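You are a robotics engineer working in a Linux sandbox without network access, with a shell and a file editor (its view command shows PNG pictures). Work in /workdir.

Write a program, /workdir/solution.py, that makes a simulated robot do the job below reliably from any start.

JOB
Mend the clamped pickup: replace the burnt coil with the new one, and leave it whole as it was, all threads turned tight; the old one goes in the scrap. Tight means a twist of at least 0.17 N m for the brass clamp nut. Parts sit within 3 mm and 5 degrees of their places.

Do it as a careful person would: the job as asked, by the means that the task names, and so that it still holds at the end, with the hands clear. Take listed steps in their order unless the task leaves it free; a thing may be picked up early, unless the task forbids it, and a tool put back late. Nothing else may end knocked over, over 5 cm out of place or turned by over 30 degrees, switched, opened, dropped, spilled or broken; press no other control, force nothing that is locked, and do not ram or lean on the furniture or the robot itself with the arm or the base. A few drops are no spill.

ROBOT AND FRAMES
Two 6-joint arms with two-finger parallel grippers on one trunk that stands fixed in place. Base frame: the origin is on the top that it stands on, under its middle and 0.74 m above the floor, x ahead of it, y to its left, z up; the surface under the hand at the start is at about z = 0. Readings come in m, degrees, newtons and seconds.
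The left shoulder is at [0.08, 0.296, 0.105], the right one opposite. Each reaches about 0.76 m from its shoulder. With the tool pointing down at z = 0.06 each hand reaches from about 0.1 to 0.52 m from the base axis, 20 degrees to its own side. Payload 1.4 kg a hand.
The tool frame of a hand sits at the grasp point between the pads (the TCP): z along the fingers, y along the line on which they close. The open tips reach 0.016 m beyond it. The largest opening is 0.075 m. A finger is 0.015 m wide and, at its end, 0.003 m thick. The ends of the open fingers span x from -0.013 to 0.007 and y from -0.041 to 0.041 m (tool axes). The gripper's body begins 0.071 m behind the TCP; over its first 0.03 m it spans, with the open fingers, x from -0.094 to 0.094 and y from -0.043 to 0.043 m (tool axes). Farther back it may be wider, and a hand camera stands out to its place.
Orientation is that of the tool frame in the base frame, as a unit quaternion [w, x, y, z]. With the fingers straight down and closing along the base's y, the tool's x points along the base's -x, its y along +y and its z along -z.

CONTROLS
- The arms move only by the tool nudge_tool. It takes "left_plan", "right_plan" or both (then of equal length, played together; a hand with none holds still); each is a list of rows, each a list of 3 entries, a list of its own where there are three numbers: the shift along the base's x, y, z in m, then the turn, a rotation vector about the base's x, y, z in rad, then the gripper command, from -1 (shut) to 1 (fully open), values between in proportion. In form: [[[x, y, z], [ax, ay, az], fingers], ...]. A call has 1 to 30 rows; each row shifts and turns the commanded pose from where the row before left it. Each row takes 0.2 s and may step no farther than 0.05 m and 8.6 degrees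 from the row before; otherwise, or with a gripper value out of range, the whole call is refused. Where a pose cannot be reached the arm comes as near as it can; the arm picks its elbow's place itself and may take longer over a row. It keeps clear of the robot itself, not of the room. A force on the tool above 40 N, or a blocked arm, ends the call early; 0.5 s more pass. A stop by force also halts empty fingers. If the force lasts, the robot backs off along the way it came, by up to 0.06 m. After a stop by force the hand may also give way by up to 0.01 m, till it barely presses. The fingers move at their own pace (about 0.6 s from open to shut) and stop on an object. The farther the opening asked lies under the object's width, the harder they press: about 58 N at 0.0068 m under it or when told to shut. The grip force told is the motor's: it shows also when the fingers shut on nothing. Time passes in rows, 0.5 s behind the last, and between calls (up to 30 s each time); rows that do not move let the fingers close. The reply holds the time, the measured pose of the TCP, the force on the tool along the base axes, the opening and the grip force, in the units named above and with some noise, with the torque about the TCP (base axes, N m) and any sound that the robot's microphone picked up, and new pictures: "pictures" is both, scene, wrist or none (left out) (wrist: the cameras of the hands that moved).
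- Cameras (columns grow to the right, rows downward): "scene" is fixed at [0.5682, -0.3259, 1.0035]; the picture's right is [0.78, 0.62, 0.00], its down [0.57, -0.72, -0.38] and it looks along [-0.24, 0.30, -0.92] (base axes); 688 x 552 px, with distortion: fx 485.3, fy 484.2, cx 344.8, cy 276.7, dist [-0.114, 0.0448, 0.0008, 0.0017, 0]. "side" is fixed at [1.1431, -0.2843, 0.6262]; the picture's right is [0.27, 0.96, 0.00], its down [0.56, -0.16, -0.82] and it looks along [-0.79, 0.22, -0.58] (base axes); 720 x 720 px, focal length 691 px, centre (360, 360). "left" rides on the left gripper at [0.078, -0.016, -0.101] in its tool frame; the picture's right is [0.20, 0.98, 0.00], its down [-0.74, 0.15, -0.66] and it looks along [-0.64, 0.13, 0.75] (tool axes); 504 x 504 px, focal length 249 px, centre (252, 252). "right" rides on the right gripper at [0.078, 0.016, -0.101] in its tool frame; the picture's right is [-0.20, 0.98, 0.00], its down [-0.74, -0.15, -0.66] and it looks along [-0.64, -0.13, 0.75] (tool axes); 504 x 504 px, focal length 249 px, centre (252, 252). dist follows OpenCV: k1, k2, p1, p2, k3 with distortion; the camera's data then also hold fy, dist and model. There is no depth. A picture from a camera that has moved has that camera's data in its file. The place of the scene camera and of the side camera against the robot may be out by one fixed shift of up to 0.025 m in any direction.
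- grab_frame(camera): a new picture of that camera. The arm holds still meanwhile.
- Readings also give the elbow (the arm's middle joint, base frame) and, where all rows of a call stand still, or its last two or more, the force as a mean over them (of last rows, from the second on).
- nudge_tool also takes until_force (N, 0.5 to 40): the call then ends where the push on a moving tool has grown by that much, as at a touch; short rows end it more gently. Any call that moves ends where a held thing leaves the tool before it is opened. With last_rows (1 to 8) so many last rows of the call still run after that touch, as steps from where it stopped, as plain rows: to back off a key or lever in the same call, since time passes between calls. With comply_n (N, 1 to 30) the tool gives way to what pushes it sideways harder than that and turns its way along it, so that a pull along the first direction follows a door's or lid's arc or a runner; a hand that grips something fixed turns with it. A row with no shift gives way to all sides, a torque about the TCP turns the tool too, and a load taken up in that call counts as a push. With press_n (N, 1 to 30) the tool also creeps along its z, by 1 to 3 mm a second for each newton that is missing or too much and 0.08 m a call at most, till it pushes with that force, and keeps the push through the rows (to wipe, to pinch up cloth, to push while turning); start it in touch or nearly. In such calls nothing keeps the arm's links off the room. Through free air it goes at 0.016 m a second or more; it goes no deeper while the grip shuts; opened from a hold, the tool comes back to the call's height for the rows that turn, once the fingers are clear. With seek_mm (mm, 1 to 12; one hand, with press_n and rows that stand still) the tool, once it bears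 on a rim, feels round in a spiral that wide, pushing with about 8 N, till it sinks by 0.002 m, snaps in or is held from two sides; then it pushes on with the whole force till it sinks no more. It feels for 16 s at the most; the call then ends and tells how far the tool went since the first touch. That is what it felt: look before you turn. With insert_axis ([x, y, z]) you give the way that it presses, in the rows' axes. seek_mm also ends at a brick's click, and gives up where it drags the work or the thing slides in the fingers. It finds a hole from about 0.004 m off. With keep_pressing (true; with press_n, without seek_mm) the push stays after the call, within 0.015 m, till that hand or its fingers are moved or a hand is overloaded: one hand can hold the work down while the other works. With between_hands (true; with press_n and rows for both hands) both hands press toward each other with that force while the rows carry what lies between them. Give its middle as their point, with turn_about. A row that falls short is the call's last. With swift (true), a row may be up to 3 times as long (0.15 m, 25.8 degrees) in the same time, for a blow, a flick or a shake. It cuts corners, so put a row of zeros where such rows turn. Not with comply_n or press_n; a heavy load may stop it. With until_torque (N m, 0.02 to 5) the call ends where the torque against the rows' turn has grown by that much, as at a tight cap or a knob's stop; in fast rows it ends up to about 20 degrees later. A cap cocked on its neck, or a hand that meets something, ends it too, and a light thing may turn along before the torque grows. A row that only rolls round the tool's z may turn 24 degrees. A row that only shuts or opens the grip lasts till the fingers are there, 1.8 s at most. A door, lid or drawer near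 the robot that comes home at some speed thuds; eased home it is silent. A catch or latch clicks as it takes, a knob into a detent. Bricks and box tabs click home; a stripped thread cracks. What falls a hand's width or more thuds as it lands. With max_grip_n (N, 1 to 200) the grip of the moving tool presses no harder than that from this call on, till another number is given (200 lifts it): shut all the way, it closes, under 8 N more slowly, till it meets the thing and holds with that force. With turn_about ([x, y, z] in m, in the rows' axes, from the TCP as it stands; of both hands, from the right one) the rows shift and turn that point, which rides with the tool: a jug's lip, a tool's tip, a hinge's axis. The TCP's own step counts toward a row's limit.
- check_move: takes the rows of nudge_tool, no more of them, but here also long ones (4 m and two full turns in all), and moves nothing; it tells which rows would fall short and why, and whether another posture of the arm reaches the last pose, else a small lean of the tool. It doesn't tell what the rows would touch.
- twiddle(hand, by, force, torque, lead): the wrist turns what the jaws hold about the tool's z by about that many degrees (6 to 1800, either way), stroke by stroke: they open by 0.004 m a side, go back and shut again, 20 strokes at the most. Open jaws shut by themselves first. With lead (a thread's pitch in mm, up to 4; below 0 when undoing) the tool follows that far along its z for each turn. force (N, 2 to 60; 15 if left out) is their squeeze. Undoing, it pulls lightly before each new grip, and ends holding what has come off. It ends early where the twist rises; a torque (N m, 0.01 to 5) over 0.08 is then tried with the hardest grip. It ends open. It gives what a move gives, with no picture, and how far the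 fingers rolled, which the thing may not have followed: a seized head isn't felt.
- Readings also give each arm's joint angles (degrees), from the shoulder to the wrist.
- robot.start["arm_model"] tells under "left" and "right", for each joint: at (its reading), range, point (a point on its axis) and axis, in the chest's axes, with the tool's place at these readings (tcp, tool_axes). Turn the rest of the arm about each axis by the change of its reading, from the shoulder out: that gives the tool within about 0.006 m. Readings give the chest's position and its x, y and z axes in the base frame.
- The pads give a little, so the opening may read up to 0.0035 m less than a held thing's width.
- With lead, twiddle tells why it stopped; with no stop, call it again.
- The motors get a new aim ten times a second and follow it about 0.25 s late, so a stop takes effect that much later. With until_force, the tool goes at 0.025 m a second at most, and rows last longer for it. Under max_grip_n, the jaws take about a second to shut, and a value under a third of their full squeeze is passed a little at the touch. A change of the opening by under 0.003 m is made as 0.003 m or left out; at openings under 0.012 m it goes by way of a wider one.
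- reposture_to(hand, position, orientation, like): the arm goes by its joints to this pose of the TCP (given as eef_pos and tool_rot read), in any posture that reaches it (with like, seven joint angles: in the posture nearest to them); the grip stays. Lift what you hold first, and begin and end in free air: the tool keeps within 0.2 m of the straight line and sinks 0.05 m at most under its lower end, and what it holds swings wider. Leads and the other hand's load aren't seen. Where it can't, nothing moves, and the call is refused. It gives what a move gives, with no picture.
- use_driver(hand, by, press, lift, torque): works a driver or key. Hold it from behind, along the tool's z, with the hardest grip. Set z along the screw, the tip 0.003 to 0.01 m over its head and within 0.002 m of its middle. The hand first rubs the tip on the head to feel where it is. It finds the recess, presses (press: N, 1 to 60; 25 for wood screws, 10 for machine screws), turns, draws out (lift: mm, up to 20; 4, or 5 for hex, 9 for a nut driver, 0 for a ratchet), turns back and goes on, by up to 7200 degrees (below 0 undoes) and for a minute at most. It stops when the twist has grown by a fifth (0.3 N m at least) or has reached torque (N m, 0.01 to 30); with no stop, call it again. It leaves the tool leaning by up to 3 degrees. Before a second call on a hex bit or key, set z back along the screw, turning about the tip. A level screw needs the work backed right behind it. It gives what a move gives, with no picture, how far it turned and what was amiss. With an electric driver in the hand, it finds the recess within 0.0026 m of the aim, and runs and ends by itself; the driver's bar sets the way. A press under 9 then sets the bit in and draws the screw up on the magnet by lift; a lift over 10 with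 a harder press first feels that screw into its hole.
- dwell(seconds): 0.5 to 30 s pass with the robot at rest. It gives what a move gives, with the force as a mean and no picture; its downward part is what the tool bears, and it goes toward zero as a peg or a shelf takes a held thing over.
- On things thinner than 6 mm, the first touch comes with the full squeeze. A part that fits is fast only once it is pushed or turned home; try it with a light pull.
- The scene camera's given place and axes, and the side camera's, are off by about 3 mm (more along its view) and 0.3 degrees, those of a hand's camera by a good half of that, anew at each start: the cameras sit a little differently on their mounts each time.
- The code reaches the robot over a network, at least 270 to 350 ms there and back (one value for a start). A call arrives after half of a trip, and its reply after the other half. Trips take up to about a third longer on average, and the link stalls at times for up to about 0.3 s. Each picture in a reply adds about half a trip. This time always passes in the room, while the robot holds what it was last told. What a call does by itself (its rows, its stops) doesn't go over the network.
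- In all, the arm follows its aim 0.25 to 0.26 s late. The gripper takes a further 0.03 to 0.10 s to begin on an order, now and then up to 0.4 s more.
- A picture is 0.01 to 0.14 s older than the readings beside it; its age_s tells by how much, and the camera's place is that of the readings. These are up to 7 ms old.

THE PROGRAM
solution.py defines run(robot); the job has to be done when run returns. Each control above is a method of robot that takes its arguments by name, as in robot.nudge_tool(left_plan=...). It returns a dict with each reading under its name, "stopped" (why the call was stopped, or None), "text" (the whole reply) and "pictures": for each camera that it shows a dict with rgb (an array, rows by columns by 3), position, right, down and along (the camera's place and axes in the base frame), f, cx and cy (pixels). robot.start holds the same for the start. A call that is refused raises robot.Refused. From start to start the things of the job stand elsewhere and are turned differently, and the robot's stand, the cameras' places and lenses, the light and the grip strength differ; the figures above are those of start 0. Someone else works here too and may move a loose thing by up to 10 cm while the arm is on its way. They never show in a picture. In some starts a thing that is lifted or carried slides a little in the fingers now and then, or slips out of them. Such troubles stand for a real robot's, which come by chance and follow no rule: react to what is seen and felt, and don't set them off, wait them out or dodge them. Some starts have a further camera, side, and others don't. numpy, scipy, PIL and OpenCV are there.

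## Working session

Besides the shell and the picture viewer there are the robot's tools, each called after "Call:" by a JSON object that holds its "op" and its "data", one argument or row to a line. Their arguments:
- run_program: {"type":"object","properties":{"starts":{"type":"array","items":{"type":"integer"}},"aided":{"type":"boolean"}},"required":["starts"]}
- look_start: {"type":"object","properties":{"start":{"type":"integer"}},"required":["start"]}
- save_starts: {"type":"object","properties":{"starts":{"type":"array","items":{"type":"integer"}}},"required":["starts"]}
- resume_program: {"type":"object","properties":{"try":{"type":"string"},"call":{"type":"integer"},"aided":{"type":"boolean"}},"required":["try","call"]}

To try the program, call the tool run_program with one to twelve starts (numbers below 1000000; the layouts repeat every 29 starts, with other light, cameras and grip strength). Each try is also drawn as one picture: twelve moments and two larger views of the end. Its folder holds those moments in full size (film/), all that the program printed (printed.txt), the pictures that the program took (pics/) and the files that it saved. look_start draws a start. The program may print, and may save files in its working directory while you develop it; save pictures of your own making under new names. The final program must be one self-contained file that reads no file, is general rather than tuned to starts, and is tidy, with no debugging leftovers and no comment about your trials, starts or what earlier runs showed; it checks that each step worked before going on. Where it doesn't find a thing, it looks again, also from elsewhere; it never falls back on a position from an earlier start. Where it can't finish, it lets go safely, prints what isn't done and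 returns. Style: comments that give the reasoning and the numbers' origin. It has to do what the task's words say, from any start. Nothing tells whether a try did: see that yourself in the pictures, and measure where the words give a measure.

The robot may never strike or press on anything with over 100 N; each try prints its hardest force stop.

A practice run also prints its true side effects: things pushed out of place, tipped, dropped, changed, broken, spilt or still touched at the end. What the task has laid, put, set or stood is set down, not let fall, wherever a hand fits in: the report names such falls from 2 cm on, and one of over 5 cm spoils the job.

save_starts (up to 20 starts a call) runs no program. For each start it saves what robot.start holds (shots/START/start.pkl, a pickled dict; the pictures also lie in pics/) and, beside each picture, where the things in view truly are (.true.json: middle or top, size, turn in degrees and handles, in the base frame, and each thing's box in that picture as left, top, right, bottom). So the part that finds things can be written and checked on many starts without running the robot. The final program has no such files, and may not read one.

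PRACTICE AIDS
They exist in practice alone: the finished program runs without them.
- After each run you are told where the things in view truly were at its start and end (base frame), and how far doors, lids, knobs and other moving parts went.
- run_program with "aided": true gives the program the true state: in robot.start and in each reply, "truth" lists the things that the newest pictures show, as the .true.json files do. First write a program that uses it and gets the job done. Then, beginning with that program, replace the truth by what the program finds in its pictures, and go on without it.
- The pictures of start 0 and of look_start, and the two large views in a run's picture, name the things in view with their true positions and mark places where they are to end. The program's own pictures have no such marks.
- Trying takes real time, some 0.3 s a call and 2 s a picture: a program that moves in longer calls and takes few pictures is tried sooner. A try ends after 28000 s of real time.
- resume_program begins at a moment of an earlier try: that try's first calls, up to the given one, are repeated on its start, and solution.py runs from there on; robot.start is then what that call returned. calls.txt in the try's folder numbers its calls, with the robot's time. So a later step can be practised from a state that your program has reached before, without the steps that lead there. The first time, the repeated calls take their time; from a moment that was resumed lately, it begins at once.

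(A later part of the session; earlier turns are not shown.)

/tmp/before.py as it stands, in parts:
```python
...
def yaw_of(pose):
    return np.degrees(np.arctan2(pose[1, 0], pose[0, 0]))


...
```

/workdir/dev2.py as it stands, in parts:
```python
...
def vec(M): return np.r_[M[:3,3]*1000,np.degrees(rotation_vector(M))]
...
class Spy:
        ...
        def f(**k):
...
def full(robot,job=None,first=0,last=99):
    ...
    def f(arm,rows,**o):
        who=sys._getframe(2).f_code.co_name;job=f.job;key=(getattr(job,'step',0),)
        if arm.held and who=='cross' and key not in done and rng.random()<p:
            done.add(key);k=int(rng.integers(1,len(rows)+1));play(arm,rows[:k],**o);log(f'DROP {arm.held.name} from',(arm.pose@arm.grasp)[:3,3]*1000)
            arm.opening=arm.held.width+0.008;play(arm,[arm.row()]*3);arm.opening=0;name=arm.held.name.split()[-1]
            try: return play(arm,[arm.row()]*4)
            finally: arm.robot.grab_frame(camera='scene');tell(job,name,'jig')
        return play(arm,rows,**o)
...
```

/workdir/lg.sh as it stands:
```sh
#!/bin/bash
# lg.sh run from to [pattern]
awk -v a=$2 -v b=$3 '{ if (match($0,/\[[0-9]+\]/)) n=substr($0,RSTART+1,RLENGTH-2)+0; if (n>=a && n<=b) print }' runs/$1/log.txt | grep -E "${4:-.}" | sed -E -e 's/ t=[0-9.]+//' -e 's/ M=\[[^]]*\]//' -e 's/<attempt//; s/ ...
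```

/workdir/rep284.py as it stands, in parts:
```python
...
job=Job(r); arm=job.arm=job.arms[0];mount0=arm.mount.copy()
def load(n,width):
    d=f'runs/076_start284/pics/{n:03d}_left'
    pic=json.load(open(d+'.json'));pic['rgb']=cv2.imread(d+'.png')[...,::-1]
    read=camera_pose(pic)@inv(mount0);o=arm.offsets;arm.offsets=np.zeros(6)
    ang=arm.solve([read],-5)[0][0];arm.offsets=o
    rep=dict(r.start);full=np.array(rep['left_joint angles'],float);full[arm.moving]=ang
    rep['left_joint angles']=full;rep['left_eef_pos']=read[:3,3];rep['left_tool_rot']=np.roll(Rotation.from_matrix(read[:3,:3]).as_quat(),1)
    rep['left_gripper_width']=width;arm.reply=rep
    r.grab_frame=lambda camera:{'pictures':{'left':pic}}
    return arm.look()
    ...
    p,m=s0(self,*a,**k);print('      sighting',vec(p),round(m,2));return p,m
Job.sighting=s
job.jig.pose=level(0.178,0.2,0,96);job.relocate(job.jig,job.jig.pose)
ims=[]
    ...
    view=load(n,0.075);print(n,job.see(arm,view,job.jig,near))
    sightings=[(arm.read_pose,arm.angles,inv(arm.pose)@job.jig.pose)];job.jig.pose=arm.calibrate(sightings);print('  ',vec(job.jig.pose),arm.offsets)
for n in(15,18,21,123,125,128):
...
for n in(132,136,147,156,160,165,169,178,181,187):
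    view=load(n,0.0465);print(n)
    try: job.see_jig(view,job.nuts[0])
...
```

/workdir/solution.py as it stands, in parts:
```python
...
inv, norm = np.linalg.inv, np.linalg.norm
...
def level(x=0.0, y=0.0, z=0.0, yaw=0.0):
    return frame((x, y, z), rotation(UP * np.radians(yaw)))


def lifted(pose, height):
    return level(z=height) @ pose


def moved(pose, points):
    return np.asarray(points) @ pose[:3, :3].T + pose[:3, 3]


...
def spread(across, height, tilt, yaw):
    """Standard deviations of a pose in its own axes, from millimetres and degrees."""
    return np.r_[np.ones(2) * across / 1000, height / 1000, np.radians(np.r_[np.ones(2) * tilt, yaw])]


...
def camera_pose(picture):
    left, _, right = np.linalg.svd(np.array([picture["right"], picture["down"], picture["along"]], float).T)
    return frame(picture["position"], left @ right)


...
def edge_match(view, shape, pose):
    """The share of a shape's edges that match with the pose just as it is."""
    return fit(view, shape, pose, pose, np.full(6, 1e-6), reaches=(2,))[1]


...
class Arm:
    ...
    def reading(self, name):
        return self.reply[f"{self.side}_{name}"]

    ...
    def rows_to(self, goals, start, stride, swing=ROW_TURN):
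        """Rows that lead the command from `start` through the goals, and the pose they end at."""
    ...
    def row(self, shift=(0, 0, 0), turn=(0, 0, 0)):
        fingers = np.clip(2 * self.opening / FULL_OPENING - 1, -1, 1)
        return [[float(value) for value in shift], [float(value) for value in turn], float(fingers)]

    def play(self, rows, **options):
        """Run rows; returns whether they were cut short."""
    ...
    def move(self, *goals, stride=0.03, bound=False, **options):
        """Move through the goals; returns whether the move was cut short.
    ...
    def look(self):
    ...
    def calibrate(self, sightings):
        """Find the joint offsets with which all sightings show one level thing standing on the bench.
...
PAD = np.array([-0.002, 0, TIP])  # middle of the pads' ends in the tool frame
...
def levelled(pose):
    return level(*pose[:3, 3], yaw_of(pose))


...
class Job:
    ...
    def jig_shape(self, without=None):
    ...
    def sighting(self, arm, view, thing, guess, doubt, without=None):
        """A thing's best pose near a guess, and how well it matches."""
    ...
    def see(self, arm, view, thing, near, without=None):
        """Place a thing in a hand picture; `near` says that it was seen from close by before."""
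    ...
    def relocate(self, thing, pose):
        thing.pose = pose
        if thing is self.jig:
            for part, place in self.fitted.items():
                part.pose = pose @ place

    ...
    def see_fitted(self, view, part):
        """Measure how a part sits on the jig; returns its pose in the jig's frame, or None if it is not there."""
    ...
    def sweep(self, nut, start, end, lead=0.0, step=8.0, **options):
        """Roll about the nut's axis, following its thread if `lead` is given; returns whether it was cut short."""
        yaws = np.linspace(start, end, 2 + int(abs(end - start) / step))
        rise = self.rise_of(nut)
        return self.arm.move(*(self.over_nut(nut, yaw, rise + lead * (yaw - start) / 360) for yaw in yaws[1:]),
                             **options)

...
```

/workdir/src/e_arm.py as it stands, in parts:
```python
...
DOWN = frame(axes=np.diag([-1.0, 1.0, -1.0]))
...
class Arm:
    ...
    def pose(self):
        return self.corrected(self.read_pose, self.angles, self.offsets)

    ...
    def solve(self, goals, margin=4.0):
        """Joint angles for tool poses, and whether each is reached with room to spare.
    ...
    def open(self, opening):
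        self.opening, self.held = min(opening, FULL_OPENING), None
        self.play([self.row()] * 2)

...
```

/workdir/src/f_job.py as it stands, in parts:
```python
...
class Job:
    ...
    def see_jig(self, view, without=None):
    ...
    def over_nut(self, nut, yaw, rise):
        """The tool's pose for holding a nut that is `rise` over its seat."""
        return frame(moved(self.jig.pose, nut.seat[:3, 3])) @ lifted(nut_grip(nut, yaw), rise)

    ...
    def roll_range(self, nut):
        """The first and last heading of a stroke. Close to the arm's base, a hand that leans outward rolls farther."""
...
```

```bash
cd /workdir && python3 - <<'EOF'
import glob
calls=[(int(l.split()[0]),float(l.split()[1]),l.split()[3]) for l in open('runs/076_start284/calls.txt')]
pics=sorted(int(f.split('/')[-1].split('_')[0]) for f in glob.glob('runs/076_start284/pics/*.json'));pics=[p for p in pics if p]
k=0;line=''
for n,t,c in calls[:470]:
    if c=='grab_frame': print(line,f'-> call {n} t={t} pic {pics[k]}');k+=1;line=''
    elif not(c=='check_move' and line.endswith('c ')): line+= 'c ' if c=='check_move' else f'n{t-last:.1f} '
    last=t
EOF
cat >> rep284.py <<'EOF'
print('--- commands')
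arm.is_clear=lambda *a:True
for n in (132,136,160,169,181,187,189,197):
    view=load(n,0.0465);job.see_jig(view,job.nuts[0]);nut=job.nuts[0]
    job.roll_ranges={};low,high=job.roll_range(nut)
    goal=job.over_nut(nut,low,0);ang,ok=arm.solve([goal],0)
    print(n,'angles now',arm.angles,'solve',ang[0],ok,'low',round(low,1),'yaw now',round(yaw_of(arm.pose@DOWN),1),'miss',1000*(goal-arm.pose)[:3,3])
print(arm.limits)
EOF
python3 rep284.py | sed -n '/--- commands/,$p' | grep -v sighting; W=200 ./lg.sh 077_start284 113 135 | sed -E 's/ E=\[[^]]*\]//'
```

```text
 -> call 1 t=0.2 pic 1
c n2.8 n2.4  -> call 5 t=8.5 pic 6
c n1.5  -> call 8 t=11.3 pic 10
c n6.9 n1.6  -> call 12 t=21.1 pic 15
n5.0  -> call 14 t=26.5 pic 18
n4.8  -> call 16 t=31.6 pic 21
c n4.5  -> call 111 t=69.9 pic 123
n3.1  -> call 113 t=73.4 pic 125
n3.1  -> call 115 t=76.9 pic 128
n7.6 n2.5  -> call 118 t=87.4 pic 132
n1.8 n1.2  -> call 121 t=90.8 pic 136
n1.5 n1.3 n1.3 n1.6 n6.7 n2.2 n6.9  -> call 129 t=112.7 pic 147
n1.8 n1.3 n1.6 n1.7 n1.9 c n1.5  -> call 137 t=123.1 pic 156
n1.9 n1.2  -> call 140 t=126.5 pic 160
n1.7 n1.7 c n1.5  -> call 145 t=132.1 pic 165
n1.8 n1.2  -> call 148 t=135.6 pic 169
n1.7 n1.2 n1.9 n2.5 n1.7 c n1.5  -> call 156 t=146.7 pic 178
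n1.9 n1.2  -> call 159 t=150.2 pic 181
n1.9 n1.6 c n1.5  -> call 164 t=155.8 pic 187
n1.8  -> call 166 t=157.9 pic 189
n1.7 n1.8 n6.7 n1.4 n6.7  -> call 172 t=176.5 pic 197
n1.6 n2.1 n6.6 n1.5 n6.6  -> call 178 t=195.2 pic 204
n1.7 n1.3 n2.1 n6.6 n1.5 n6.7  -> call 185 t=215.4 pic 213
n1.7 n2.1 n6.7 n1.8 n6.7  -> call 191 t=234.8 pic 220
n1.6 n1.3 n2.2 n6.8 n1.4 n6.7  -> call 198 t=255.2 pic 229
n1.6 n2.1 n6.6 n1.4 n6.7  -> call 204 t=273.9 pic 236
n1.6 n1.3 n2.2 n6.7 n1.5 n6.6  -> call 211 t=294.2 pic 244
n1.6 n2.1 n6.6 n1.5 n6.6  -> call 217 t=312.9 pic 251
n1.7 n1.2 n2.2 n6.6 n1.5 n6.7  -> call 224 t=333.1 pic 259
n1.6 n1.2 n1.3 n2.0 n6.7 n1.6 n6.6  -> call 232 t=354.5 pic 268
n1.7 n2.2 n6.7 n1.4 n6.7  -> call 238 t=373.6 pic 275
n1.6 n2.1 n1.8  -> call 242 t=379.4 pic 279
 -> call 243 t=380.1 pic 280
c n3.4  -> call 246 t=385.1 pic 283
n3.3 n1.5 n1.8  -> call 250 t=392.1 pic 287
c n2.7  -> call 343 t=427.4 pic 382
n1.8  -> call 345 t=429.5 pic 384
n1.7 n1.2 n1.7 n5.6 n2.1 n5.6  -> call 352 t=447.8 pic 392
n1.6 n1.2 n1.3 n1.6 n5.6 n2.1 n5.6  -> call 360 t=467.2 pic 400
n1.5 n1.3 n1.8 n5.8 n2.5 n5.7  -> call 367 t=486.1 pic 408
n1.7 n1.3 n1.3 n2.3 n5.7 n2.1 n5.6  -> call 375 t=506.5 pic 417
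n1.6 n1.2 n1.3 n2.4 n5.6 n1.9 n5.6  -> call 383 t=526.5 pic 426
n1.5 n1.2 n2.1 n5.7 n2.1 n5.6  -> call 390 t=545.1 pic 433
n1.6 n1.3 n1.3 n2.0 n5.6 n1.9 n5.6  -> call 398 t=564.8 pic 442
n1.5 n1.3 n1.2 n1.3 n2.2 n5.7 n2.1 n5.6  -> call 407 t=586.0 pic 451
n1.6 n1.2 n1.3 n2.0 n5.7 n2.3 n5.7  -> call 415 t=606.2 pic 460
n1.6 n1.2 n1.2 n1.3 n2.2 n5.7 n2.1 n5.6  -> call 424 t=627.5 pic 470
n1.7 n1.2 n1.3 n2.2 n5.6 n1.4 n5.8  -> call 432 t=647.1 pic 478
n1.6 n1.3 n2.0 n5.6 n2.4 n5.6  -> call 439 t=666.0 pic 486
n1.8 n1.2 n1.3 n1.3 n2.3 n5.7 n1.4 n5.6  -> call 448 t=687.0 pic 496
n1.5 n2.1 n3.0 n1.7 n1.8 c n3.9  -> call 456 t=701.6 pic 504
n1.8  -> call 458 t=703.7 pic 506
n1.6 n1.2 n1.3 n2.3 n3.3 n1.6 n1.7 c n3.9  -> call 468 t=721.3 pic 516
--- commands
132 angles now [ 66.8 -21.3 127.2  71.2  90.2 -95.7] solve [ 68.5 -19.5 131.6  64.4  91.  -97.8] [ True] low -165.9 yaw now -162.1 miss [  0.6 -10.9 -23.8]
136 angles now [ 67.3 -22.  131.9  66.7  91.  -96.1] solve [ 68.2 -19.7 132.1  64.2  91.  -97.7] [ True] low -165.4 yaw now -163.1 miss [  1.2 -10.5  -7. ]
160 angles now [ 66.1 -22.  131.6  67.1  90.4 -96.3] solve [ 66.9 -19.  131.6  64.   91.  -97.9] [ True] low -164.4 yaw now -162.0 miss [  4.6 -12.4  -7.9]
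169 angles now [ 66.1 -21.9 131.7  66.5  91.  -95.2] solve [ 67.  -19.  131.6  64.   91.  -97.9] [ True] low -164.5 yaw now -160.9 miss [  1.6 -12.3  -7.8]
181 angles now [ 66.2 -21.6 131.5  66.7  91.1 -95.7] solve [ 67.2 -19.  131.6  63.9  91.  -97.9] [ True] low -164.7 yaw now -161.5 miss [  1.4 -12.5  -8. ]
187 angles now [ 66.4 -20.8 126.7  70.6  90.9 -96.3] solve [ 67.2 -18.7 131.2  64.1  91.  -98. ] [ True] low -164.8 yaw now -162.3 miss [  0.6  -7.9 -25.6]
189 angles now [ 67.  -17.7 130.7  63.9  90.7 -96.2] solve [ 67.6 -18.7 131.2  64.1  91.  -98. ] [ True] low -165.2 yaw now -162.9 miss [-1.8  0.5  0.7]
197 angles now [ 68.  -17.7 130.3  64.   91.2 -94.2] solve [ 67.9 -18.9 131.3  64.1  91.  -97.9] [ True] low -165.4 yaw now -161.9 miss [-1.2  2.  -1.1]
[[-148.  -88.   29.  -88.    2. -118.]
 [ 173.  118.  175.   88.  178.  118.]]
[113] cross<travel<straddle l p=[192.8 177.1 99.6] F=[0.0, 0.1, -0.4] w=0.0461 j7=-76.8 el=125.6 lead=[ 0.9 -0.7 -0.3]
[114] cross<travel<straddle l p=[176.3 130.9 101.3] F=[1.0, -0.1, 0.1] w=0.0461 j7=-96.9 el=126.3 lead=[ 1.3 -0.6 -0.2]
 [115] see jig 0.94 at [160.3 206. 0.6] yaw 96.3 tilt 0.2
 [115] fitted clamp nut 0.82 at [167. 144.4 54. ] yaw 96.3 tilt 0.1 rel [-62. 0. 53.8 -0. -0. -0. ]
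[116] settle<straddle<unscrew l p=[175.2 131.7 78.9] F=[0.3, -2.0, 1.3] w=0.0461 j7=-96.9 el=132.1 lead=[ 2.9 -1.2 -1.1]
 [117] see jig 0.91 at [159.9 205.8 0.3] yaw 96.4 tilt 0.1
 [117] fitted clamp nut 0.85 at [167.1 143.7 53.5] yaw 96.4 tilt 0.1 rel [-62. -0.1 52.7 -0. -0. 0. ]
[118] settle<grip_nut<unscrew l p=[176.6 129.5 76.8] F=[0.9, 1.1, -0.2] w=0.0461 j7=-96.9 el=132.1 lead=[ 3. -0.4 -0.2]
[119] settle<grip_nut<unscrew l p=[178.3 130.4 77.2] F=[-1.5, 1.1, -1.1] w=0.0461 j7=-97.4 el=131.9 lead=[ 1.4 -0.5 0.3]
[120] settle<grip_nut<unscrew l p=[177.2 129.7 77.4] F=[1.1, -1.4, -0.5] w=0.0461 j7=-97.3 el=131.9 lead=[1. 0.1 0.6]
[121] shut<grip_nut<unscrew l p=[177.2 130.2 77.5] F=[1.0, 0.5, 0.3] w=0.0237 j7=-97.1 el=131.9 lead=[ 1. -0.4 0.5]
[122] sweep<unscrew<take_off l p=[178.3 133.5 76.7] F=[0.1, 0.9, 0.6] w=0.0232 j7=97.2 el=132.0 lead=[ 1.6 -0.8 0.8]
[123] open<unscrew<take_off l p=[178.1 133.3 77. ] F=[0.4, 0.2, 0.1] w=0.0462 j7=97.3 el=132.0 lead=[ 1.8 -0.6 0.5]
[124] sweep<unscrew<take_off l p=[178.1 128.9 78.7] F=[0.4, -1.6, 0.5] w=0.0462 j7=-96.7 el=131.5 lead=[ 0.4 0.8 -0.5]
 [125] see jig 0.95 at [159.7 205.9 0.5] yaw 96.5 tilt 0.2
 [125] fitted clamp nut 0.74 at [166.9 143.8 53.9] yaw 96.4 tilt 0.1 rel [-62. 0. 53.2 -0.1 -0. -0. ]
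[126] settle<grip_nut<unscrew l p=[175.4 129.3 77.7] F=[1.2, -0.5, 0.7] w=0.0462 j7=-96.5 el=131.8 lead=[ 1.6 1.9 -0.4]
[127] settle<grip_nut<unscrew l p=[176.5 131. 77.9] F=[-0.1, -1.9, 0.1] w=0.0462 j7=-96.6 el=131.9 lead=[ 1.7 1.3 -0.5]
[128] shut<grip_nut<unscrew l p=[176.7 131. 78. ] F=[-1.2, -3.0, 0.4] w=0.0225 j7=-97.4 el=132.1 lead=[ 1.5 1.3 -0.6]
[129] sweep<unscrew<take_off l p=[179.2 134.9 76.7] F=[2.1, -1.3, 0.2] w=0.0223 j7=96.4 el=132.4 lead=[0.8 0.3 0.2]
[130] open<unscrew<take_off l p=[179.2 135.2 76.9] F=[0.3, -1.0, 0.3] w=0.0463 j7=96.4 el=132.5 lead=[0.8 0. 0. ]
[131] sweep<unscrew<take_off l p=[177.7 129.6 78.1] F=[0.8, -1.9, 0.0] w=0.0463 j7=-96.6 el=131.9 lead=[-0.3 0.8 -0.3]
 [132] see jig 0.95 at [159.7 206.5 0.7] yaw 96.6 tilt 0.2
 [132] fitted clamp nut 0.78 at [166.9 144.3 54.4] yaw 96.6 tilt 0.1 rel [-61.9 0. 54.3 -0.1 -0. 0. ]
[133] settle<grip_nut<unscrew l p=[176.7 130.8 78.1] F=[-0.1, -2.5, 0.0] w=0.0463 j7=-97.2 el=131.9 lead=[-0.4 0.8 -0.1]
[134] shut<grip_nut<unscrew l p=[175.8 130.2 77.9] F=[1.8, -0.2, 0.6] w=0.0224 j7=-97.3 el=132.0 lead=[0.5 1.4 0.1]
[135] sweep<unscrew<take_off l p=[178.6 134.4 76.8] F=[2.4, -3.3, 0.3] w=0.0224 j7=96.8 el=132.2 lead=[-0.6 0.2 0.8]
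```

```bash
cd /workdir && cat > stub_284.py <<'EOF'
import sys,json;sys.path.insert(0,'/workdir')
from dev2 import *
def rebuild(robot,pics):
    class R: pass
    r=R(); r.start=pickle.load(open('/workdir/shots/284/start.pkl','rb'));r.n=0
    job=Job(r); arm=job.arm=job.arms[0];mount0=arm.mount.copy()
    def load(n,width):
        d=f'/workdir/runs/076_start284/pics/{n:03d}_left'
        pic=json.load(open(d+'.json'));pic['rgb']=cv2.imread(d+'.png')[...,::-1]
        read=camera_pose(pic)@inv(mount0);o=arm.offsets;arm.offsets=np.zeros(6)
        ang=arm.solve([read],-5)[0][0];arm.offsets=o
        rep=dict(r.start);full=np.array(rep['left_joint angles'],float);full[arm.moving]=ang
        rep['left_joint angles']=full;rep['left_eef_pos']=read[:3,3];rep['left_tool_rot']=np.roll(Rotation.from_matrix(read[:3,:3]).as_quat(),1)
        rep['left_gripper_width']=width;arm.reply=rep
        r.grab_frame=lambda camera:{'pictures':{'left':pic}}
        return arm.look()
    job.relocate(job.jig,level(0.178,0.2,0,96))
    for near,n in((False,6),(True,10)):
        view=load(n,0.075);job.see(arm,view,job.jig,near)
        sightings=[(arm.read_pose,arm.angles,inv(arm.pose)@job.jig.pose)];job.jig.pose=arm.calibrate(sightings)
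    for n in(15,18,21,123,125,128):
        view=load(n,0.075);job.see(arm,view,job.jig,False)
        sightings.append((arm.read_pose,arm.angles,inv(arm.pose)@job.jig.pose));job.jig.pose=arm.calibrate(sightings)
    arm.calibrated=job.surveyed=True;job.relocate(job.jig,job.jig.pose)
    spy=job.robot=Spy(robot)
    for a in job.arms: a.robot=spy;a.reply=robot.start
    return job
def run(robot):
    print({k:v for k,v in robot.start.items() if k.startswith('left')})
    print(robot.start['text'][:100] if 'text' in robot.start else '')
    job=rebuild(robot,None);arm=job.arm
    if 'left_eef_pos' not in robot.start: arm.play([arm.row()])
    arm.opening=0.0465;nut=job.nuts[0];low,high=job.roll_range(nut)
    for k in range(3):
        arm.play([arm.row()]*2);print('rest',vec(arm.pose),arm.angles)
    for k in range(4):
        goal=job.over_nut(nut,low,0.025);arm.move(goal,stride=0.015);print('miss',1000*(goal-arm.pose)[:3,3],arm.angles,arm.reply['text'][:80].replace('\n',' '))
EOF
cp stub_284.py solution.py
```

```text
(no output)
```

Call:
{"op": "resume_program", "data": {
  "try": "076_start284",
  "call": 117
}}

```text
start 284: the program ran to its end; ended at 100 s after 8 calls; force stops 0; side effects: none; picture: runs/079_start284/film.png
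truly, at the start (base frame, m): potting jig middle [0.175, 0.207, 0.033], turned -84.0 degrees; magnet plate middle [0.175, 0.207, 0.028], turned -84.0 degrees; new coil middle [0.122, 0.008, 0.016], turned 136.0 degrees; cream pickup cover middle [0.175, 0.207, 0.034], turned -84.0 degrees; blue clamp bar middle [0.175, 0.207, 0.048], turned -84.0 degrees; brass clamp nut middle [0.168, 0.269, 0.059], turned -84.0 degrees; brass clamp nut middle [0.182, 0.145, 0.059], turned -84.0 degrees; scrap top [0.275, -0.295, 0.004], turned -89.0 degrees; scrap tray middle [0.275, -0.295, 0.013], turned -89.0 degrees; pickup leaflet middle [0.526, 0.096, 0.133], turned -80.0 degrees; coil board middle [0.193, -0.032, 0.005], turned -87.0 degrees; blue cloth middle [0.266, 0.643, 0.019], its own corners [[0.216, 0.63, 0.001], [0.278, 0.555, 0.001], [0.285, 0.576, 0.063], [0.306, 0.781, 0.001]], 24% lying open
truly, at the end (base frame, m): potting jig middle [0.175, 0.207, 0.033], turned -84.0 degrees; magnet plate middle [0.175, 0.207, 0.028], turned -84.0 degrees; new coil middle [0.122, 0.008, 0.016], turned 136.0 degrees; cream pickup cover middle [0.175, 0.207, 0.034], turned -84.0 degrees; blue clamp bar middle [0.175, 0.207, 0.048], turned -84.0 degrees; brass clamp nut middle [0.168, 0.269, 0.059], turned -84.0 degrees; brass clamp nut middle [0.182, 0.145, 0.059], turned -84.0 degrees; scrap top [0.275, -0.295, 0.004], turned -89.0 degrees; scrap tray middle [0.275, -0.295, 0.013], turned -89.0 degrees; coil board middle [0.193, -0.032, 0.005], turned -87.0 degrees; pickup leaflet middle [0.526, 0.096, 0.133], turned -80.0 degrees
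{'left_eef_pos': [0.1764, 0.1415, 0.1011], 'left_tool_rot': [0.024, 0.988, 0.153, 0.009], 'left_contact_force': [1.5, -2.0, 1.3], 'left_mean force': [0.49, -0.98, 0.69], 'left_wrist_torque': [-0.02, 0.05, 0.04], 'left_gripper_width': 0.0461, 'left_finger_force': 0.0, 'left_joint angles': [66.9, -21.5, 0.0, 127.5, 71.1, 90.3, -95.6], 'left_elbow': [0.0301, 0.3711, 0.351], "left joints allow a turn about the tool's z of": [20.0, -230.0]}
time_s: 87.0
left_eef_pos: [0.1764, 0.1415, 0.1011]
left_tool_rot: [0.024, 0.988, 0.153, 0.009]
left
rest [ 167.8  154.4   96.2 -177.3  -28.1    1.2] [ 66.9 -21.5 127.5  71.1  90.3 -95.6]
rest [ 167.8  154.4   96.1 -177.3  -28.1    1.2] [ 66.9 -21.5 127.6  71.1  90.3 -95.6]
rest [ 167.8  154.4   96.1 -177.3  -28.1    1.2] [ 66.9 -21.5 127.6  71.1  90.4 -95.6]
miss [ 0.5  0.6 -0.5] [ 68.4 -20.2 126.4  70.5  90.7 -97.9] time_s: 96.4 left_eef_pos: [0.1763, 0.1301, 0.103] left_tool_rot: [0.026, 0.992,
miss [-0.7  0.4  0.1] [ 68.4 -20.4 126.7  70.1  91.2 -97.9] time_s: 97.6 left_eef_pos: [0.1775, 0.1303, 0.1025] left_tool_rot: [0.028, 0.992
miss [-1.2  0.   0.3] [ 68.2 -20.4 126.7  70.1  91.1 -97.9] time_s: 98.9 left_eef_pos: [0.178, 0.1307, 0.1023] left_tool_rot: [0.027, 0.992,
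miss [-1.2  0.   0.3] [ 68.2 -20.3 126.7  70.1  91.1 -97.9] time_s: 100.2 left_eef_pos: [0.178, 0.1307, 0.1023] left_tool_rot: [0.028, 0.992
```

```bash
cd /workdir && cp sol_068.py solution.py && python3 - <<'EOF'
src=open('rep284.py').read().split("print('--- commands')")[0]
src=src.replace("Job.sighting=s\n","")
src=src.replace("print(n,","(n,").replace("print('  ',","('  ',").replace(";print(n)","")
src+='''
print('--- shifted starts')
good=level(0.160,0.2045,0,96.4)
for n,w,cal in ((6,.075,0),(10,.075,0),(15,.075,0),(18,.075,0),(21,.075,0),(123,.075,0),(128,.075,0),(132,.0465,1),(136,.0465,1),(156,.0465,1),(160,.0465,1)):
    view=load(n,w);out=[];arm.calibrated=bool(cal)
    for dx in (-16,-11,-7,0,7,11,16):
        job.relocate(job.jig,good@level(dx/1000))
        if cal:
            try: job.see_jig(view,job.nuts[0]);ok=1
            except Mishap: ok=0
        else: ok=job.see(arm,view,job.jig,False)
        out.append(f"{dx}:{(inv(good)@job.jig.pose)[0,3]*1000:.0f}({edge_match(view,job.jig_shape(),job.jig.pose):.2f})" if ok else f'{dx}:X')
    print(n,*out)
'''
open('rep284b.py','w').write(src)
EOF
python3 rep284b.py | sed -n '/--- shifted/,$p'
```

```text
--- shifted starts
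6 -16:-16(0.66) -11:-9(0.67) -7:1(0.96) 0:1(0.96) 7:1(0.96) 11:4(0.78) 16:11(0.67)
10 -16:-14(0.65) -11:-1(0.96) -7:-1(0.96) 0:-0(0.96) 7:-0(0.96) 11:2(0.80) 16:11(0.69)
15 -16:-11(0.67) -11:-2(0.86) -7:-1(0.95) 0:-1(0.95) 7:-1(0.95) 11:-1(0.95) 16:-1(0.95)
18 -16:-15(0.63) -11:-2(0.88) -7:-1(0.89) 0:-1(0.89) 7:-0(0.87) 11:-0(0.88) 16:-1(0.90)
21 -16:-2(0.92) -11:-2(0.91) -7:-2(0.91) 0:-2(0.92) 7:-1(0.92) 11:-2(0.92) 16:-2(0.92)
123 -16:3(0.96) -11:-4(0.75) -7:3(0.96) 0:3(0.96) 7:3(0.96) 11:3(0.96) 16:3(0.96)
128 -16:1(0.93) -11:-9(0.67) -7:1(0.93) 0:1(0.93) 7:1(0.93) 11:2(0.87) 16:11(0.66)
132 -16:-15(0.66) -11:-11(0.66) -7:-1(0.88) 0:-1(0.88) 7:4(0.68) 11:11(0.65) 16:15(0.65)
136 -16:-16(0.41) -11:-12(0.43) -7:1(0.84) 0:1(0.84) 7:1(0.73) 11:12(0.48) 16:17(0.47)
156 -16:-13(0.66) -11:-8(0.68) -7:-2(0.89) 0:-2(0.89) 7:7(0.66) 11:11(0.65) 16:14(0.64)
160 -16:0(0.77) -11:-8(0.63) -7:0(0.77) 0:0(0.77) 7:0(0.77) 11:6(0.65) 16:16(0.47)
```

```bash
cd /workdir && grep -n "CLEAR" solution.py; sed -n 449,500p runs/076_start284/calls.txt | awk '{printf "%s:%s:%s ",$1,$2,substr($4,1,5)}'; cat > stub_say.py <<'EOF'
def run(robot):
    print(robot.start.get('stopped'));print(robot.start['text'])
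EOF
cp stub_say.py solution.py
```

```text
832:CLEAR, SURE, LIKELY = 0.75, 0.6, 0.35  # shares of matching edges; glare can wash out half of them
991:        if match < (SURE if stayed else CLEAR):
998:                if match < SURE or (match < CLEAR and norm(guess[:3, 3] - pose[:3, 3]) < 0.05):
449:688.5:nudge 450:690.6:nudge 451:693.6:nudge 452:695.3:nudge 453:697.1:nudge 454:697.4:check 455:701.3:nudge 456:701.6:grab_ 457:703.4:nudge 458:703.7:grab_ 459:705.3:nudge 460:706.5:nudge 461:707.8:nudge 462:710.1:nudge 463:713.4:nudge 464:715.0:nudge 465:716.7:nudge 466:717.1:check 467:721.0:nudge 468:721.3:grab_ 469:723.1:nudge 470:724.4:nudge 471:724.7:grab_ 472:726.3:nudge 473:727.5:nudge 474:728.8:nudge 475:731.1:nudge 476:734.6:nudge 477:736.0:nudge 478:737.7:nudge 479:738.0:check 480:741.7:nudge 481:742.0:grab_ 482:743.9:nudge 483:745.2:nudge 484:745.5:grab_ 485:747.1:nudge 486:749.1:nudge 487:752.8:nudge 488:754.2:nudge 489:755.8:nudge 490:756.2:check 491:759.9:nudge 492:760.3:grab_ 493:762.1:nudge 494:763.4:nudge 495:763.8:grab_ 496:765.3:nudge 497:766.6:nudge 498:768.6:nudge 499:772.5:nudge 500:773.9:nudge 
```

Call:
{"op": "resume_program", "data": {
  "try": "076_start284",
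  "call": 451
}}

```text
start 284: the program ran to its end; ended at 692 s after 0 calls; force stops 2, the hardest at 42 N; side effects: none; picture: runs/080_start284/film.png
truly, at the start (base frame, m): potting jig middle [0.175, 0.207, 0.033], turned -84.0 degrees; magnet plate middle [0.175, 0.207, 0.028], turned -84.0 degrees; new coil middle [0.122, 0.008, 0.016], turned 136.0 degrees; cream pickup cover middle [0.175, 0.207, 0.034], turned -84.0 degrees; blue clamp bar middle [0.175, 0.207, 0.048], turned -84.0 degrees; brass clamp nut middle [0.168, 0.269, 0.059], turned -84.0 degrees; brass clamp nut middle [0.182, 0.145, 0.059], turned -84.0 degrees; scrap top [0.275, -0.295, 0.004], turned -89.0 degrees; scrap tray middle [0.275, -0.295, 0.013], turned -89.0 degrees; pickup leaflet middle [0.526, 0.096, 0.133], turned -80.0 degrees; coil board middle [0.193, -0.032, 0.005], turned -87.0 degrees; blue cloth middle [0.266, 0.643, 0.019], its own corners [[0.216, 0.63, 0.001], [0.278, 0.555, 0.001], [0.285, 0.576, 0.063], [0.306, 0.781, 0.001]], 24% lying open
truly, at the end (base frame, m): potting jig middle [0.204, 0.192, 0.033], turned -104.0 degrees; magnet plate middle [0.205, 0.192, 0.028], turned -104.0 degrees; new coil middle [0.122, 0.008, 0.016], turned 136.0 degrees; cream pickup cover middle [0.205, 0.192, 0.034], turned -104.0 degrees; blue clamp bar middle [0.205, 0.192, 0.048], turned -104.0 degrees; brass clamp nut middle [0.22, 0.252, 0.065], turned -66.0 degrees; brass clamp nut middle [0.207, 0.069, 0.015], turned -124.0 degrees; scrap top [0.275, -0.295, 0.004], turned -89.0 degrees; scrap tray middle [0.275, -0.295, 0.013], turned -89.0 degrees; coil board middle [0.193, -0.032, 0.005], turned -87.0 degrees; pickup leaflet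 middle [0.526, 0.096, 0.133], turned -80.0 degrees; blue cloth middle [0.266, 0.643, 0.019], its own corners [[0.216, 0.63, 0.001], [0.278, 0.555, 0.001], [0.285, 0.576, 0.063], [0.306, 0.781, 0.001]], 24% lying open
stopped in row 13 (left hand): the held thing left the tool; the commanded pose is now the measured one
time_s: 692.3
left_eef_pos: [0.2326, 0.2339, 0.075]
left_tool_rot: [-0.083, 0.242, 0.966, 0.033]
left_contact_force: [0.7, -0.5, -0.8]
left_wrist_torque: [-0.06, -0.1, -0.02]
left_gripper_width: 0.0
left_finger_force: 32.8
left_joint angles: [23.9, 1.4, 0.0, 117.3, 71.4, 92.1, -4.1]
left_elbow: [0.0841, 0.289, 0.369]
right_eef_pos: [0.3971, -0.2975, 0.1299]
right_tool_rot: [-0.004, 0.003, 1.0, 0.002]
right_contact_force: [0.3, 0.4, -0.2]
right_wrist_torque: [0.02, 0.01, 0.02]
right_gripper_width: 0.075
right_finger_force: 0.0
right_joint angles: [0.2, 25.2, 0.0, 72.7, 82.6, 89.7, 0.6]
right_elbow: [0.1919, -0.2989, 0.344]
left joints allow a turn about the tool's z of: [120.0, -130.0]
chest position: [-0.0002, -0.0001, 0.1047]
chest axes: [[1.0, 0.0, 0.0], [0.0, 1.0, 0.0], [0.0, 0.0, 1.0]]
stops so far: 2, the hardest at 42 N
stopped in row 13 (left hand): the held thing left the tool; the commanded pose is now the measured one
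```

Call:
{"op": "resume_program", "data": {
  "try": "076_start284",
  "call": 463
}}

```text
start 284: the program ran to its end; ended at 714 s after 0 calls; force stops 0; side effects: pk nut0 is still touched; picture: runs/081_start284/film.png
truly, at the start (base frame, m): potting jig middle [0.175, 0.207, 0.033], turned -84.0 degrees; magnet plate middle [0.175, 0.207, 0.028], turned -84.0 degrees; new coil middle [0.122, 0.008, 0.016], turned 136.0 degrees; cream pickup cover middle [0.175, 0.207, 0.034], turned -84.0 degrees; blue clamp bar middle [0.175, 0.207, 0.048], turned -84.0 degrees; brass clamp nut middle [0.168, 0.269, 0.059], turned -84.0 degrees; brass clamp nut middle [0.182, 0.145, 0.059], turned -84.0 degrees; scrap top [0.275, -0.295, 0.004], turned -89.0 degrees; scrap tray middle [0.275, -0.295, 0.013], turned -89.0 degrees; pickup leaflet middle [0.526, 0.096, 0.133], turned -80.0 degrees; coil board middle [0.193, -0.032, 0.005], turned -87.0 degrees; blue cloth middle [0.266, 0.643, 0.019], its own corners [[0.216, 0.63, 0.001], [0.278, 0.555, 0.001], [0.285, 0.576, 0.063], [0.306, 0.781, 0.001]], 24% lying open
truly, at the end (base frame, m): potting jig middle [0.204, 0.192, 0.033], turned -104.0 degrees; magnet plate middle [0.204, 0.192, 0.028], turned -104.0 degrees; new coil middle [0.122, 0.008, 0.016], turned 136.0 degrees; cream pickup cover middle [0.205, 0.192, 0.034], turned -104.0 degrees; blue clamp bar middle [0.205, 0.192, 0.048], turned -104.0 degrees; brass clamp nut middle [0.219, 0.252, 0.065], turned -91.0 degrees; brass clamp nut middle [0.207, 0.069, 0.015], turned -124.0 degrees; scrap top [0.275, -0.295, 0.004], turned -89.0 degrees; scrap tray middle [0.275, -0.295, 0.013], turned -89.0 degrees; coil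 board middle [0.193, -0.032, 0.005], turned -87.0 degrees; pickup leaflet middle [0.526, 0.096, 0.133], turned -80.0 degrees; blue cloth middle [0.266, 0.643, 0.019], its own corners [[0.216, 0.63, 0.001], [0.278, 0.555, 0.001], [0.285, 0.576, 0.063], [0.306, 0.781, 0.001]], 24% lying open
stopped in row 18 (left hand): the held thing left the tool; the commanded pose is now the measured one
time_s: 713.4
left_eef_pos: [0.2387, 0.2504, 0.0823]
left_tool_rot: [0.109, -0.1, 0.989, -0.001]
left_contact_force: [1.4, -0.1, 0.6]
left_wrist_torque: [0.0, -0.07, 0.0]
left_gripper_width: 0.0
left_finger_force: 1.3
left_joint angles: [13.4, -21.3, 0.0, 130.6, 58.8, 93.9, 24.5]
left_elbow: [-0.0139, 0.318, 0.351]
right_eef_pos: [0.3971, -0.2975, 0.1299]
right_tool_rot: [-0.004, 0.003, 1.0, 0.002]
right_contact_force: [0.3, 0.4, -0.2]
right_wrist_torque: [0.02, 0.01, 0.02]
right_gripper_width: 0.075
right_finger_force: 0.0
right_joint angles: [0.2, 25.2, 0.0, 72.7, 82.6, 89.7, 0.6]
right_elbow: [0.1919, -0.2989, 0.344]
left joints allow a turn about the tool's z of: [160.0, -100.0]
chest position: [-0.0002, -0.0001, 0.1047]
chest axes: [[1.0, 0.0, 0.0], [0.0, 1.0, 0.0], [0.0, 0.0, 1.0]]
stops so far: 2, the hardest at 42 N
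stopped in row 18 (left hand): the held thing left the tool; the commanded pose is now the measured one
```

```bash
cd /workdir && cp sol_068.py solution.py && python3 - <<'EOF'
src=open('rep284b.py').read().split("print('--- shifted starts')")[0]
src+='''
print('--- profile')
import time
del job.fitted[job.nuts[0]];job.nuts[0].pose=None
nut=job.nuts[1];arm.calibrated=True
job.relocate(job.jig,level(0.160,0.2045,0,96.4));ims=[]
for n in (382,384,392,400,408,417,426,433,442,451,460,470,478,486,496,504,506,516,520,545,557,565,571):
    view=load(n,0.0465);last=levelled(job.jig.pose);last[2,3]=0
    t=time.process_time()
    best,m=job.sighting(arm,view,job.jig,last,spread(12,0.6,0.25,5),nut);t=time.process_time()-t
    job.relocate(job.jig,best);job.see_fitted(view,nut);best=levelled(job.jig.pose);best[2,3]=0
    out=[]
    for dx in (-16,-11,-7,0,7,11,16):
        p,mm=job.sighting(arm,view,job.jig,best@level(dx/1000),spread(2.5,0.6,0.25,1.5),nut)
        out.append(f"{(inv(best)@p)[0,3]*1000:3.0f}({mm:.2f})")
    pad=moved(inv(job.jig.pose@job.fitted[nut]),moved(arm.pose,PAD))*1000
    print(n,f'{m:.2f} {t:.2f}s',vec(best)[[0,1,5]],'pad in nut',pad,*out)
'''
open('rep284c.py','w').write(src)
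EOF
python3 rep284c.py | sed -n '/--- profile/,$p'
```

```text
--- profile
382 0.97 0.26s [162.  203.8  97.3] pad in nut [-3.3 -0.8 28.4] -14(0.80)  -9(0.81)  -0(0.96)  -0(0.96)   8(0.71)   9(0.71)  14(0.62)
384 0.96 0.27s [161.4 203.9  97.1] pad in nut [ 1.5 -0.1  6.2] -14(0.79) -10(0.82) -10(0.80)  -0(0.96)  10(0.70)  10(0.69)  13(0.63)
392 0.96 0.26s [163.  202.8  96.2] pad in nut [-5.8  6.4  8. ] -15(0.82)  -9(0.82)  -9(0.82)  -0(0.98)   7(0.71)   9(0.70)  12(0.66)
400 0.93 0.30s [165.5 201.8  94.3] pad in nut [-5.7 10.7  9.6] -14(0.80) -11(0.81)  -9(0.79)  -0(0.95)   8(0.69)   9(0.69)  17(0.59)
408 0.97 0.32s [166.3 201.6  93.4] pad in nut [-9.2  6.9  7.1] -15(0.81) -11(0.86)  -9(0.83)  -0(0.98)   8(0.75)   8(0.75)  12(0.68)
417 0.92 0.28s [168.5 199.8  91.8] pad in nut [-6.2  6.9  9.3] -14(0.81) -11(0.83)  -9(0.84)  -0(0.96)   7(0.73)   9(0.73)  13(0.66)
426 0.97 0.28s [170.3 199.9  90.7] pad in nut [-0.9  8.2  9.8] -12(0.83) -11(0.84)  -6(0.81)  -0(0.99)   7(0.72)   9(0.72)  14(0.61)
433 0.94 0.28s [171.9 198.   89.3] pad in nut [-6.4  6.4  8.2] -13(0.80) -11(0.84)  -0(0.98)  -0(0.98)   7(0.72)   8(0.72)  15(0.59)
442 0.93 0.29s [175.5 195.6  87. ] pad in nut [ 7.3 10.5 15.7] -13(0.81)  -9(0.82)  -9(0.83)  -0(0.96)   0(0.96)   9(0.70)  13(0.65)
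451 0.96 0.27s [176.8 196.2  85.7] pad in nut [-9.4  8.7  8.6] -15(0.78) -11(0.79)  -9(0.79)  -0(0.98)   7(0.71)   8(0.72)  13(0.64)
460 0.88 0.26s [180.7 192.6  83. ] pad in nut [ 4.3 11.7 15.9] -16(0.74)  -9(0.78)  -0(0.91)  -0(0.92)   7(0.71)   7(0.70)  16(0.59)
470 0.95 0.30s [182.8 191.9  80.3] pad in nut [-7.3 10.6 10.5] -14(0.82) -11(0.84)  -8(0.83)  -0(0.98)   7(0.74)   8(0.74)  12(0.68)
478 0.94 0.30s [185.9 192.4  78.3] pad in nut [3.3 9.  6.3] -13(0.87) -11(0.84)  -0(0.98)  -0(0.98)   8(0.74)   9(0.75)  16(0.61)
486 0.89 0.30s [189.9 187.5  74.6] pad in nut [ 3.5 13.1 15.9] -14(0.80)  -8(0.84)  -8(0.85)   0(0.94)   7(0.73)   7(0.73)  12(0.65)
496 0.94 0.32s [189.5 189.4  74.8] pad in nut [-4.4  1.1  5.1] -15(0.78)  -9(0.79)  -0(0.93)  -0(0.93)   7(0.73)   9(0.70)  13(0.63)
504 0.96 0.31s [190.7 189.5  75.5] pad in nut [-1.   3.8 21.4] -12(0.83)  -7(0.87)  -6(0.88)  -0(0.95)   5(0.81)   9(0.73)  14(0.66)
506 0.93 0.31s [190.3 190.   75.8] pad in nut [-1.2  0.3  3.6] -15(0.78) -11(0.81)  -5(0.86)  -0(0.93)   6(0.74)   8(0.71)  16(0.64)
516 0.95 0.32s [190.1 190.1  75.7] pad in nut [-1.3  0.3 21.2] -13(0.81)  -7(0.86)  -6(0.88)  -0(0.95)   6(0.81)   9(0.75)  14(0.67)
520 0.91 0.31s [189.7 189.8  75.9] pad in nut [-0.4 -1.2  1.4] -14(0.80) -10(0.80)  -3(0.84)  -0(0.91)   0(0.91)   8(0.68)  13(0.65)
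545 0.89 0.30s [190.2 191.4  76.8] pad in nut [-1.3 -1.4  1.6] -15(0.79) -11(0.79)  -3(0.81)   0(0.89)   7(0.71)   7(0.71)  16(0.63)
557 0.88 0.29s [189.8 191.7  77.3] pad in nut [-0.3  0.2  1.4] -15(0.76) -11(0.78)  -6(0.80)  -0(0.88)   6(0.76)   7(0.72)  15(0.62)
565 0.88 0.28s [189.3 191.5  76.9] pad in nut [-2.4 -2.8  2.7] -15(0.77) -12(0.78)  -6(0.82)  -0(0.88)   5(0.77)   7(0.70)  15(0.61)
571 0.91 0.29s [189.4 191.9  77.1] pad in nut [-1.9  0.2  0.4] -14(0.78) -11(0.79)  -6(0.78)  -0(0.90)   6(0.75)   8(0.67)  16(0.60)
```

```bash
cd /workdir && grep -n "THREAD_LENGTH *[,=]" solution.py | head -3; cat > stub_284b.py <<'EOF'
import sys,json;sys.path.insert(0,'/workdir')
from stub_284 import *
def run(robot):
    job=rebuild(robot,None);arm=job.arm
    del job.fitted[job.nuts[0]];job.nuts[0].pose=None;nut=job.nuts[1]
    job.relocate(job.jig,level(0.1903,0.190,0,75.8));job.fitted[nut]=lifted(nut.seat,0.006)
    arm.opening=0;arm.play([arm.row()]);arm.aim=arm.read_pose
    low,high=job.roll_range(nut);print(low,high,nut.slant,yaw_of(arm.pose@DOWN),'dist',norm((job.roll_ranges[nut][0]-arm.pivots[0])[:2]))
    for yaw in np.arange(low,high,16):
        goal=job.over_nut(nut,yaw+16,0.006)
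        rows,_=arm.rows_to([goal],arm.aim,0.03);c=robot.check_move(left_plan=rows)['text']
        cut=job.sweep(nut,yaw,yaw+16,bound=True)
        print(round(yaw+16),'miss',1000*(goal-arm.pose)[:3,3],arm.angles,arm.reading('gripper_width'),arm.reading('contact_force'),arm.reply['stopped'],'|',c[:150].replace('\n',' '))
EOF
cp stub_284b.py solution.py
```

```text
225:THREAD_LENGTH = 0.006  # a nut that has risen so far is free
```

Call:
{"op": "resume_program", "data": {
  "try": "076_start284",
  "call": 462
}}

```text
start 284: the program ran to its end; ended at 743 s after 30 calls; force stops 0; side effects: pk nut0 is still touched; picture: runs/082_start284/film.png
truly, at the start (base frame, m): potting jig middle [0.175, 0.207, 0.033], turned -84.0 degrees; magnet plate middle [0.175, 0.207, 0.028], turned -84.0 degrees; new coil middle [0.122, 0.008, 0.016], turned 136.0 degrees; cream pickup cover middle [0.175, 0.207, 0.034], turned -84.0 degrees; blue clamp bar middle [0.175, 0.207, 0.048], turned -84.0 degrees; brass clamp nut middle [0.168, 0.269, 0.059], turned -84.0 degrees; brass clamp nut middle [0.182, 0.145, 0.059], turned -84.0 degrees; scrap top [0.275, -0.295, 0.004], turned -89.0 degrees; scrap tray middle [0.275, -0.295, 0.013], turned -89.0 degrees; pickup leaflet middle [0.526, 0.096, 0.133], turned -80.0 degrees; coil board middle [0.193, -0.032, 0.005], turned -87.0 degrees; blue cloth middle [0.266, 0.643, 0.019], its own corners [[0.216, 0.63, 0.001], [0.278, 0.555, 0.001], [0.285, 0.576, 0.063], [0.306, 0.781, 0.001]], 24% lying open
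truly, at the end (base frame, m): potting jig middle [0.204, 0.192, 0.033], turned -104.0 degrees; magnet plate middle [0.205, 0.192, 0.028], turned -104.0 degrees; new coil middle [0.122, 0.008, 0.016], turned 136.0 degrees; cream pickup cover middle [0.205, 0.192, 0.034], turned -104.0 degrees; blue clamp bar middle [0.205, 0.192, 0.048], turned -104.0 degrees; brass clamp nut middle [0.219, 0.252, 0.065], turned -61.0 degrees; brass clamp nut middle [0.207, 0.069, 0.015], turned -124.0 degrees; scrap top [0.275, -0.295, 0.004], turned -89.0 degrees; scrap tray middle [0.275, -0.295, 0.013], turned -89.0 degrees; coil board middle [0.193, -0.032, 0.005], turned -87.0 degrees; pickup leaflet middle [0.526, 0.096, 0.133], turned -80.0 degrees; blue cloth middle [0.266, 0.643, 0.019], its own corners [[0.216, 0.63, 0.001], [0.278, 0.555, 0.001], [0.285, 0.576, 0.063], [0.306, 0.781, 0.001]], 24% lying open
-128.86727067026254 91.13272932973747 0 -125.21749564758018 dist 0.1539825011748406
-113 miss [ 0.5 -0.4 -0.2] [ 34.4 -25.3 133.9  68.9  90.8 -81.7] 0.0235 [-3.6, 0.0, 4.0] None | every row is in reach
-97 miss [ 0.5 -0.3  0. ] [ 33.3 -23.1 132.7  67.1  91.  -65.1] 0.0237 [-0.7, 1.7, -0.6] None | every row is in reach
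-81 miss [ 0.2  1.2 -0.2] [ 31.  -20.4 130.9  66.2  90.3 -52. ] 0.0223 [-3.1, -0.4, 0.1] None | every row is in reach
-65 miss [ 0.2 -0.5 -0. ] [ 28.2 -18.3 129.7  65.8  90.5 -39.7] 0.0237 [-2.2, 0.5, -0.5] None | every row is in reach
-49 miss [ 0.4 -0.3  0.1] [ 25.1 -17.2 128.9  64.9  90.7 -25.3] 0.0235 [-1.3, -1.3, 0.8] None | every row is in reach
-33 miss [-1.5  0.3 -0. ] [ 22.  -16.3 128.3  64.3  90.4 -14. ] 0.0224 [-1.2, -0.1, -1.0] None | every row is in reach
-17 miss [-0.2 -0.5 -0.2] [ 18.7 -16.3 128.3  64.4  90.8  -1.3] 0.0238 [-0.8, 0.1, 0.5] None | every row is in reach
-1 miss [-0.2 -0.5 -0.1] [ 15.1 -16.6 128.5  64.5  91.1  13.1] 0.0231 [-1.6, -1.1, 0.1] None | every row is in reach
15 miss [-1.5 -1.8 -0. ] [ 11.8 -17.5 129.1  64.4  90.9  23.5] 0.0228 [2.8, -0.9, 2.4] None | every row is in reach
31 miss [-0.4 -1.7 -0.3] [  9.  -19.  130.   65.3  91.2  37.2] 0.0239 [1.9, -0.5, 0.2] None | every row is in reach
47 miss [-0.6 -1.8 -0.2] [  6.3 -21.1 131.3  66.2  91.6  52.8] 0.0225 [2.1, -0.2, 2.1] None | every row is in reach
63 miss [-0.1 -2.7 -0.2] [  4.  -23.7 132.8  66.8  91.3  63.5] 0.0231 [2.0, -1.2, 2.0] None | every row is in reach
79 miss [ 0.6 -1.2 -0.4] [  3.  -26.3 134.4  68.3  91.1  79.8] 0.0238 [-0.4, -0.5, 0.1] None | every row is in reach
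95 miss [ 0.6 -2.6 -0.2] [  3.  -29.6 136.   70.   91.7  97. ] 0.0225 [1.3, 1.0, 3.6] None | every row is in reach
```

```bash
cd /workdir && cat > stub_284b.py <<'EOF'
import sys,json;sys.path.insert(0,'/workdir')
from stub_284 import *
def run(robot):
    job=rebuild(robot,None);arm=job.arm
    del job.fitted[job.nuts[0]];job.nuts[0].pose=None;nut=job.nuts[1]
    job.relocate(job.jig,level(0.1903,0.190,0,75.8));job.fitted[nut]=lifted(nut.seat,0.006)
    arm.opening=0;arm.play([arm.row()]);arm.aim=arm.read_pose
    low,high=job.roll_range(nut);print(vec(inv(job.over_nut(nut,low,0.006))@arm.pose),arm.angles,arm.reading('gripper_width'))
    for a,b in((low,low+140),(low+140,high)):
        goal=job.over_nut(nut,b,0.006)
        cut=job.sweep(nut,a,b,bound=True)
        print(round(b),'miss',1000*(goal-arm.pose)[:3,3],arm.angles,arm.reading('gripper_width'),arm.reading('contact_force'),arm.reply['stopped'])
EOF
cp stub_284b.py solution.py
```

```text
(no output)
```

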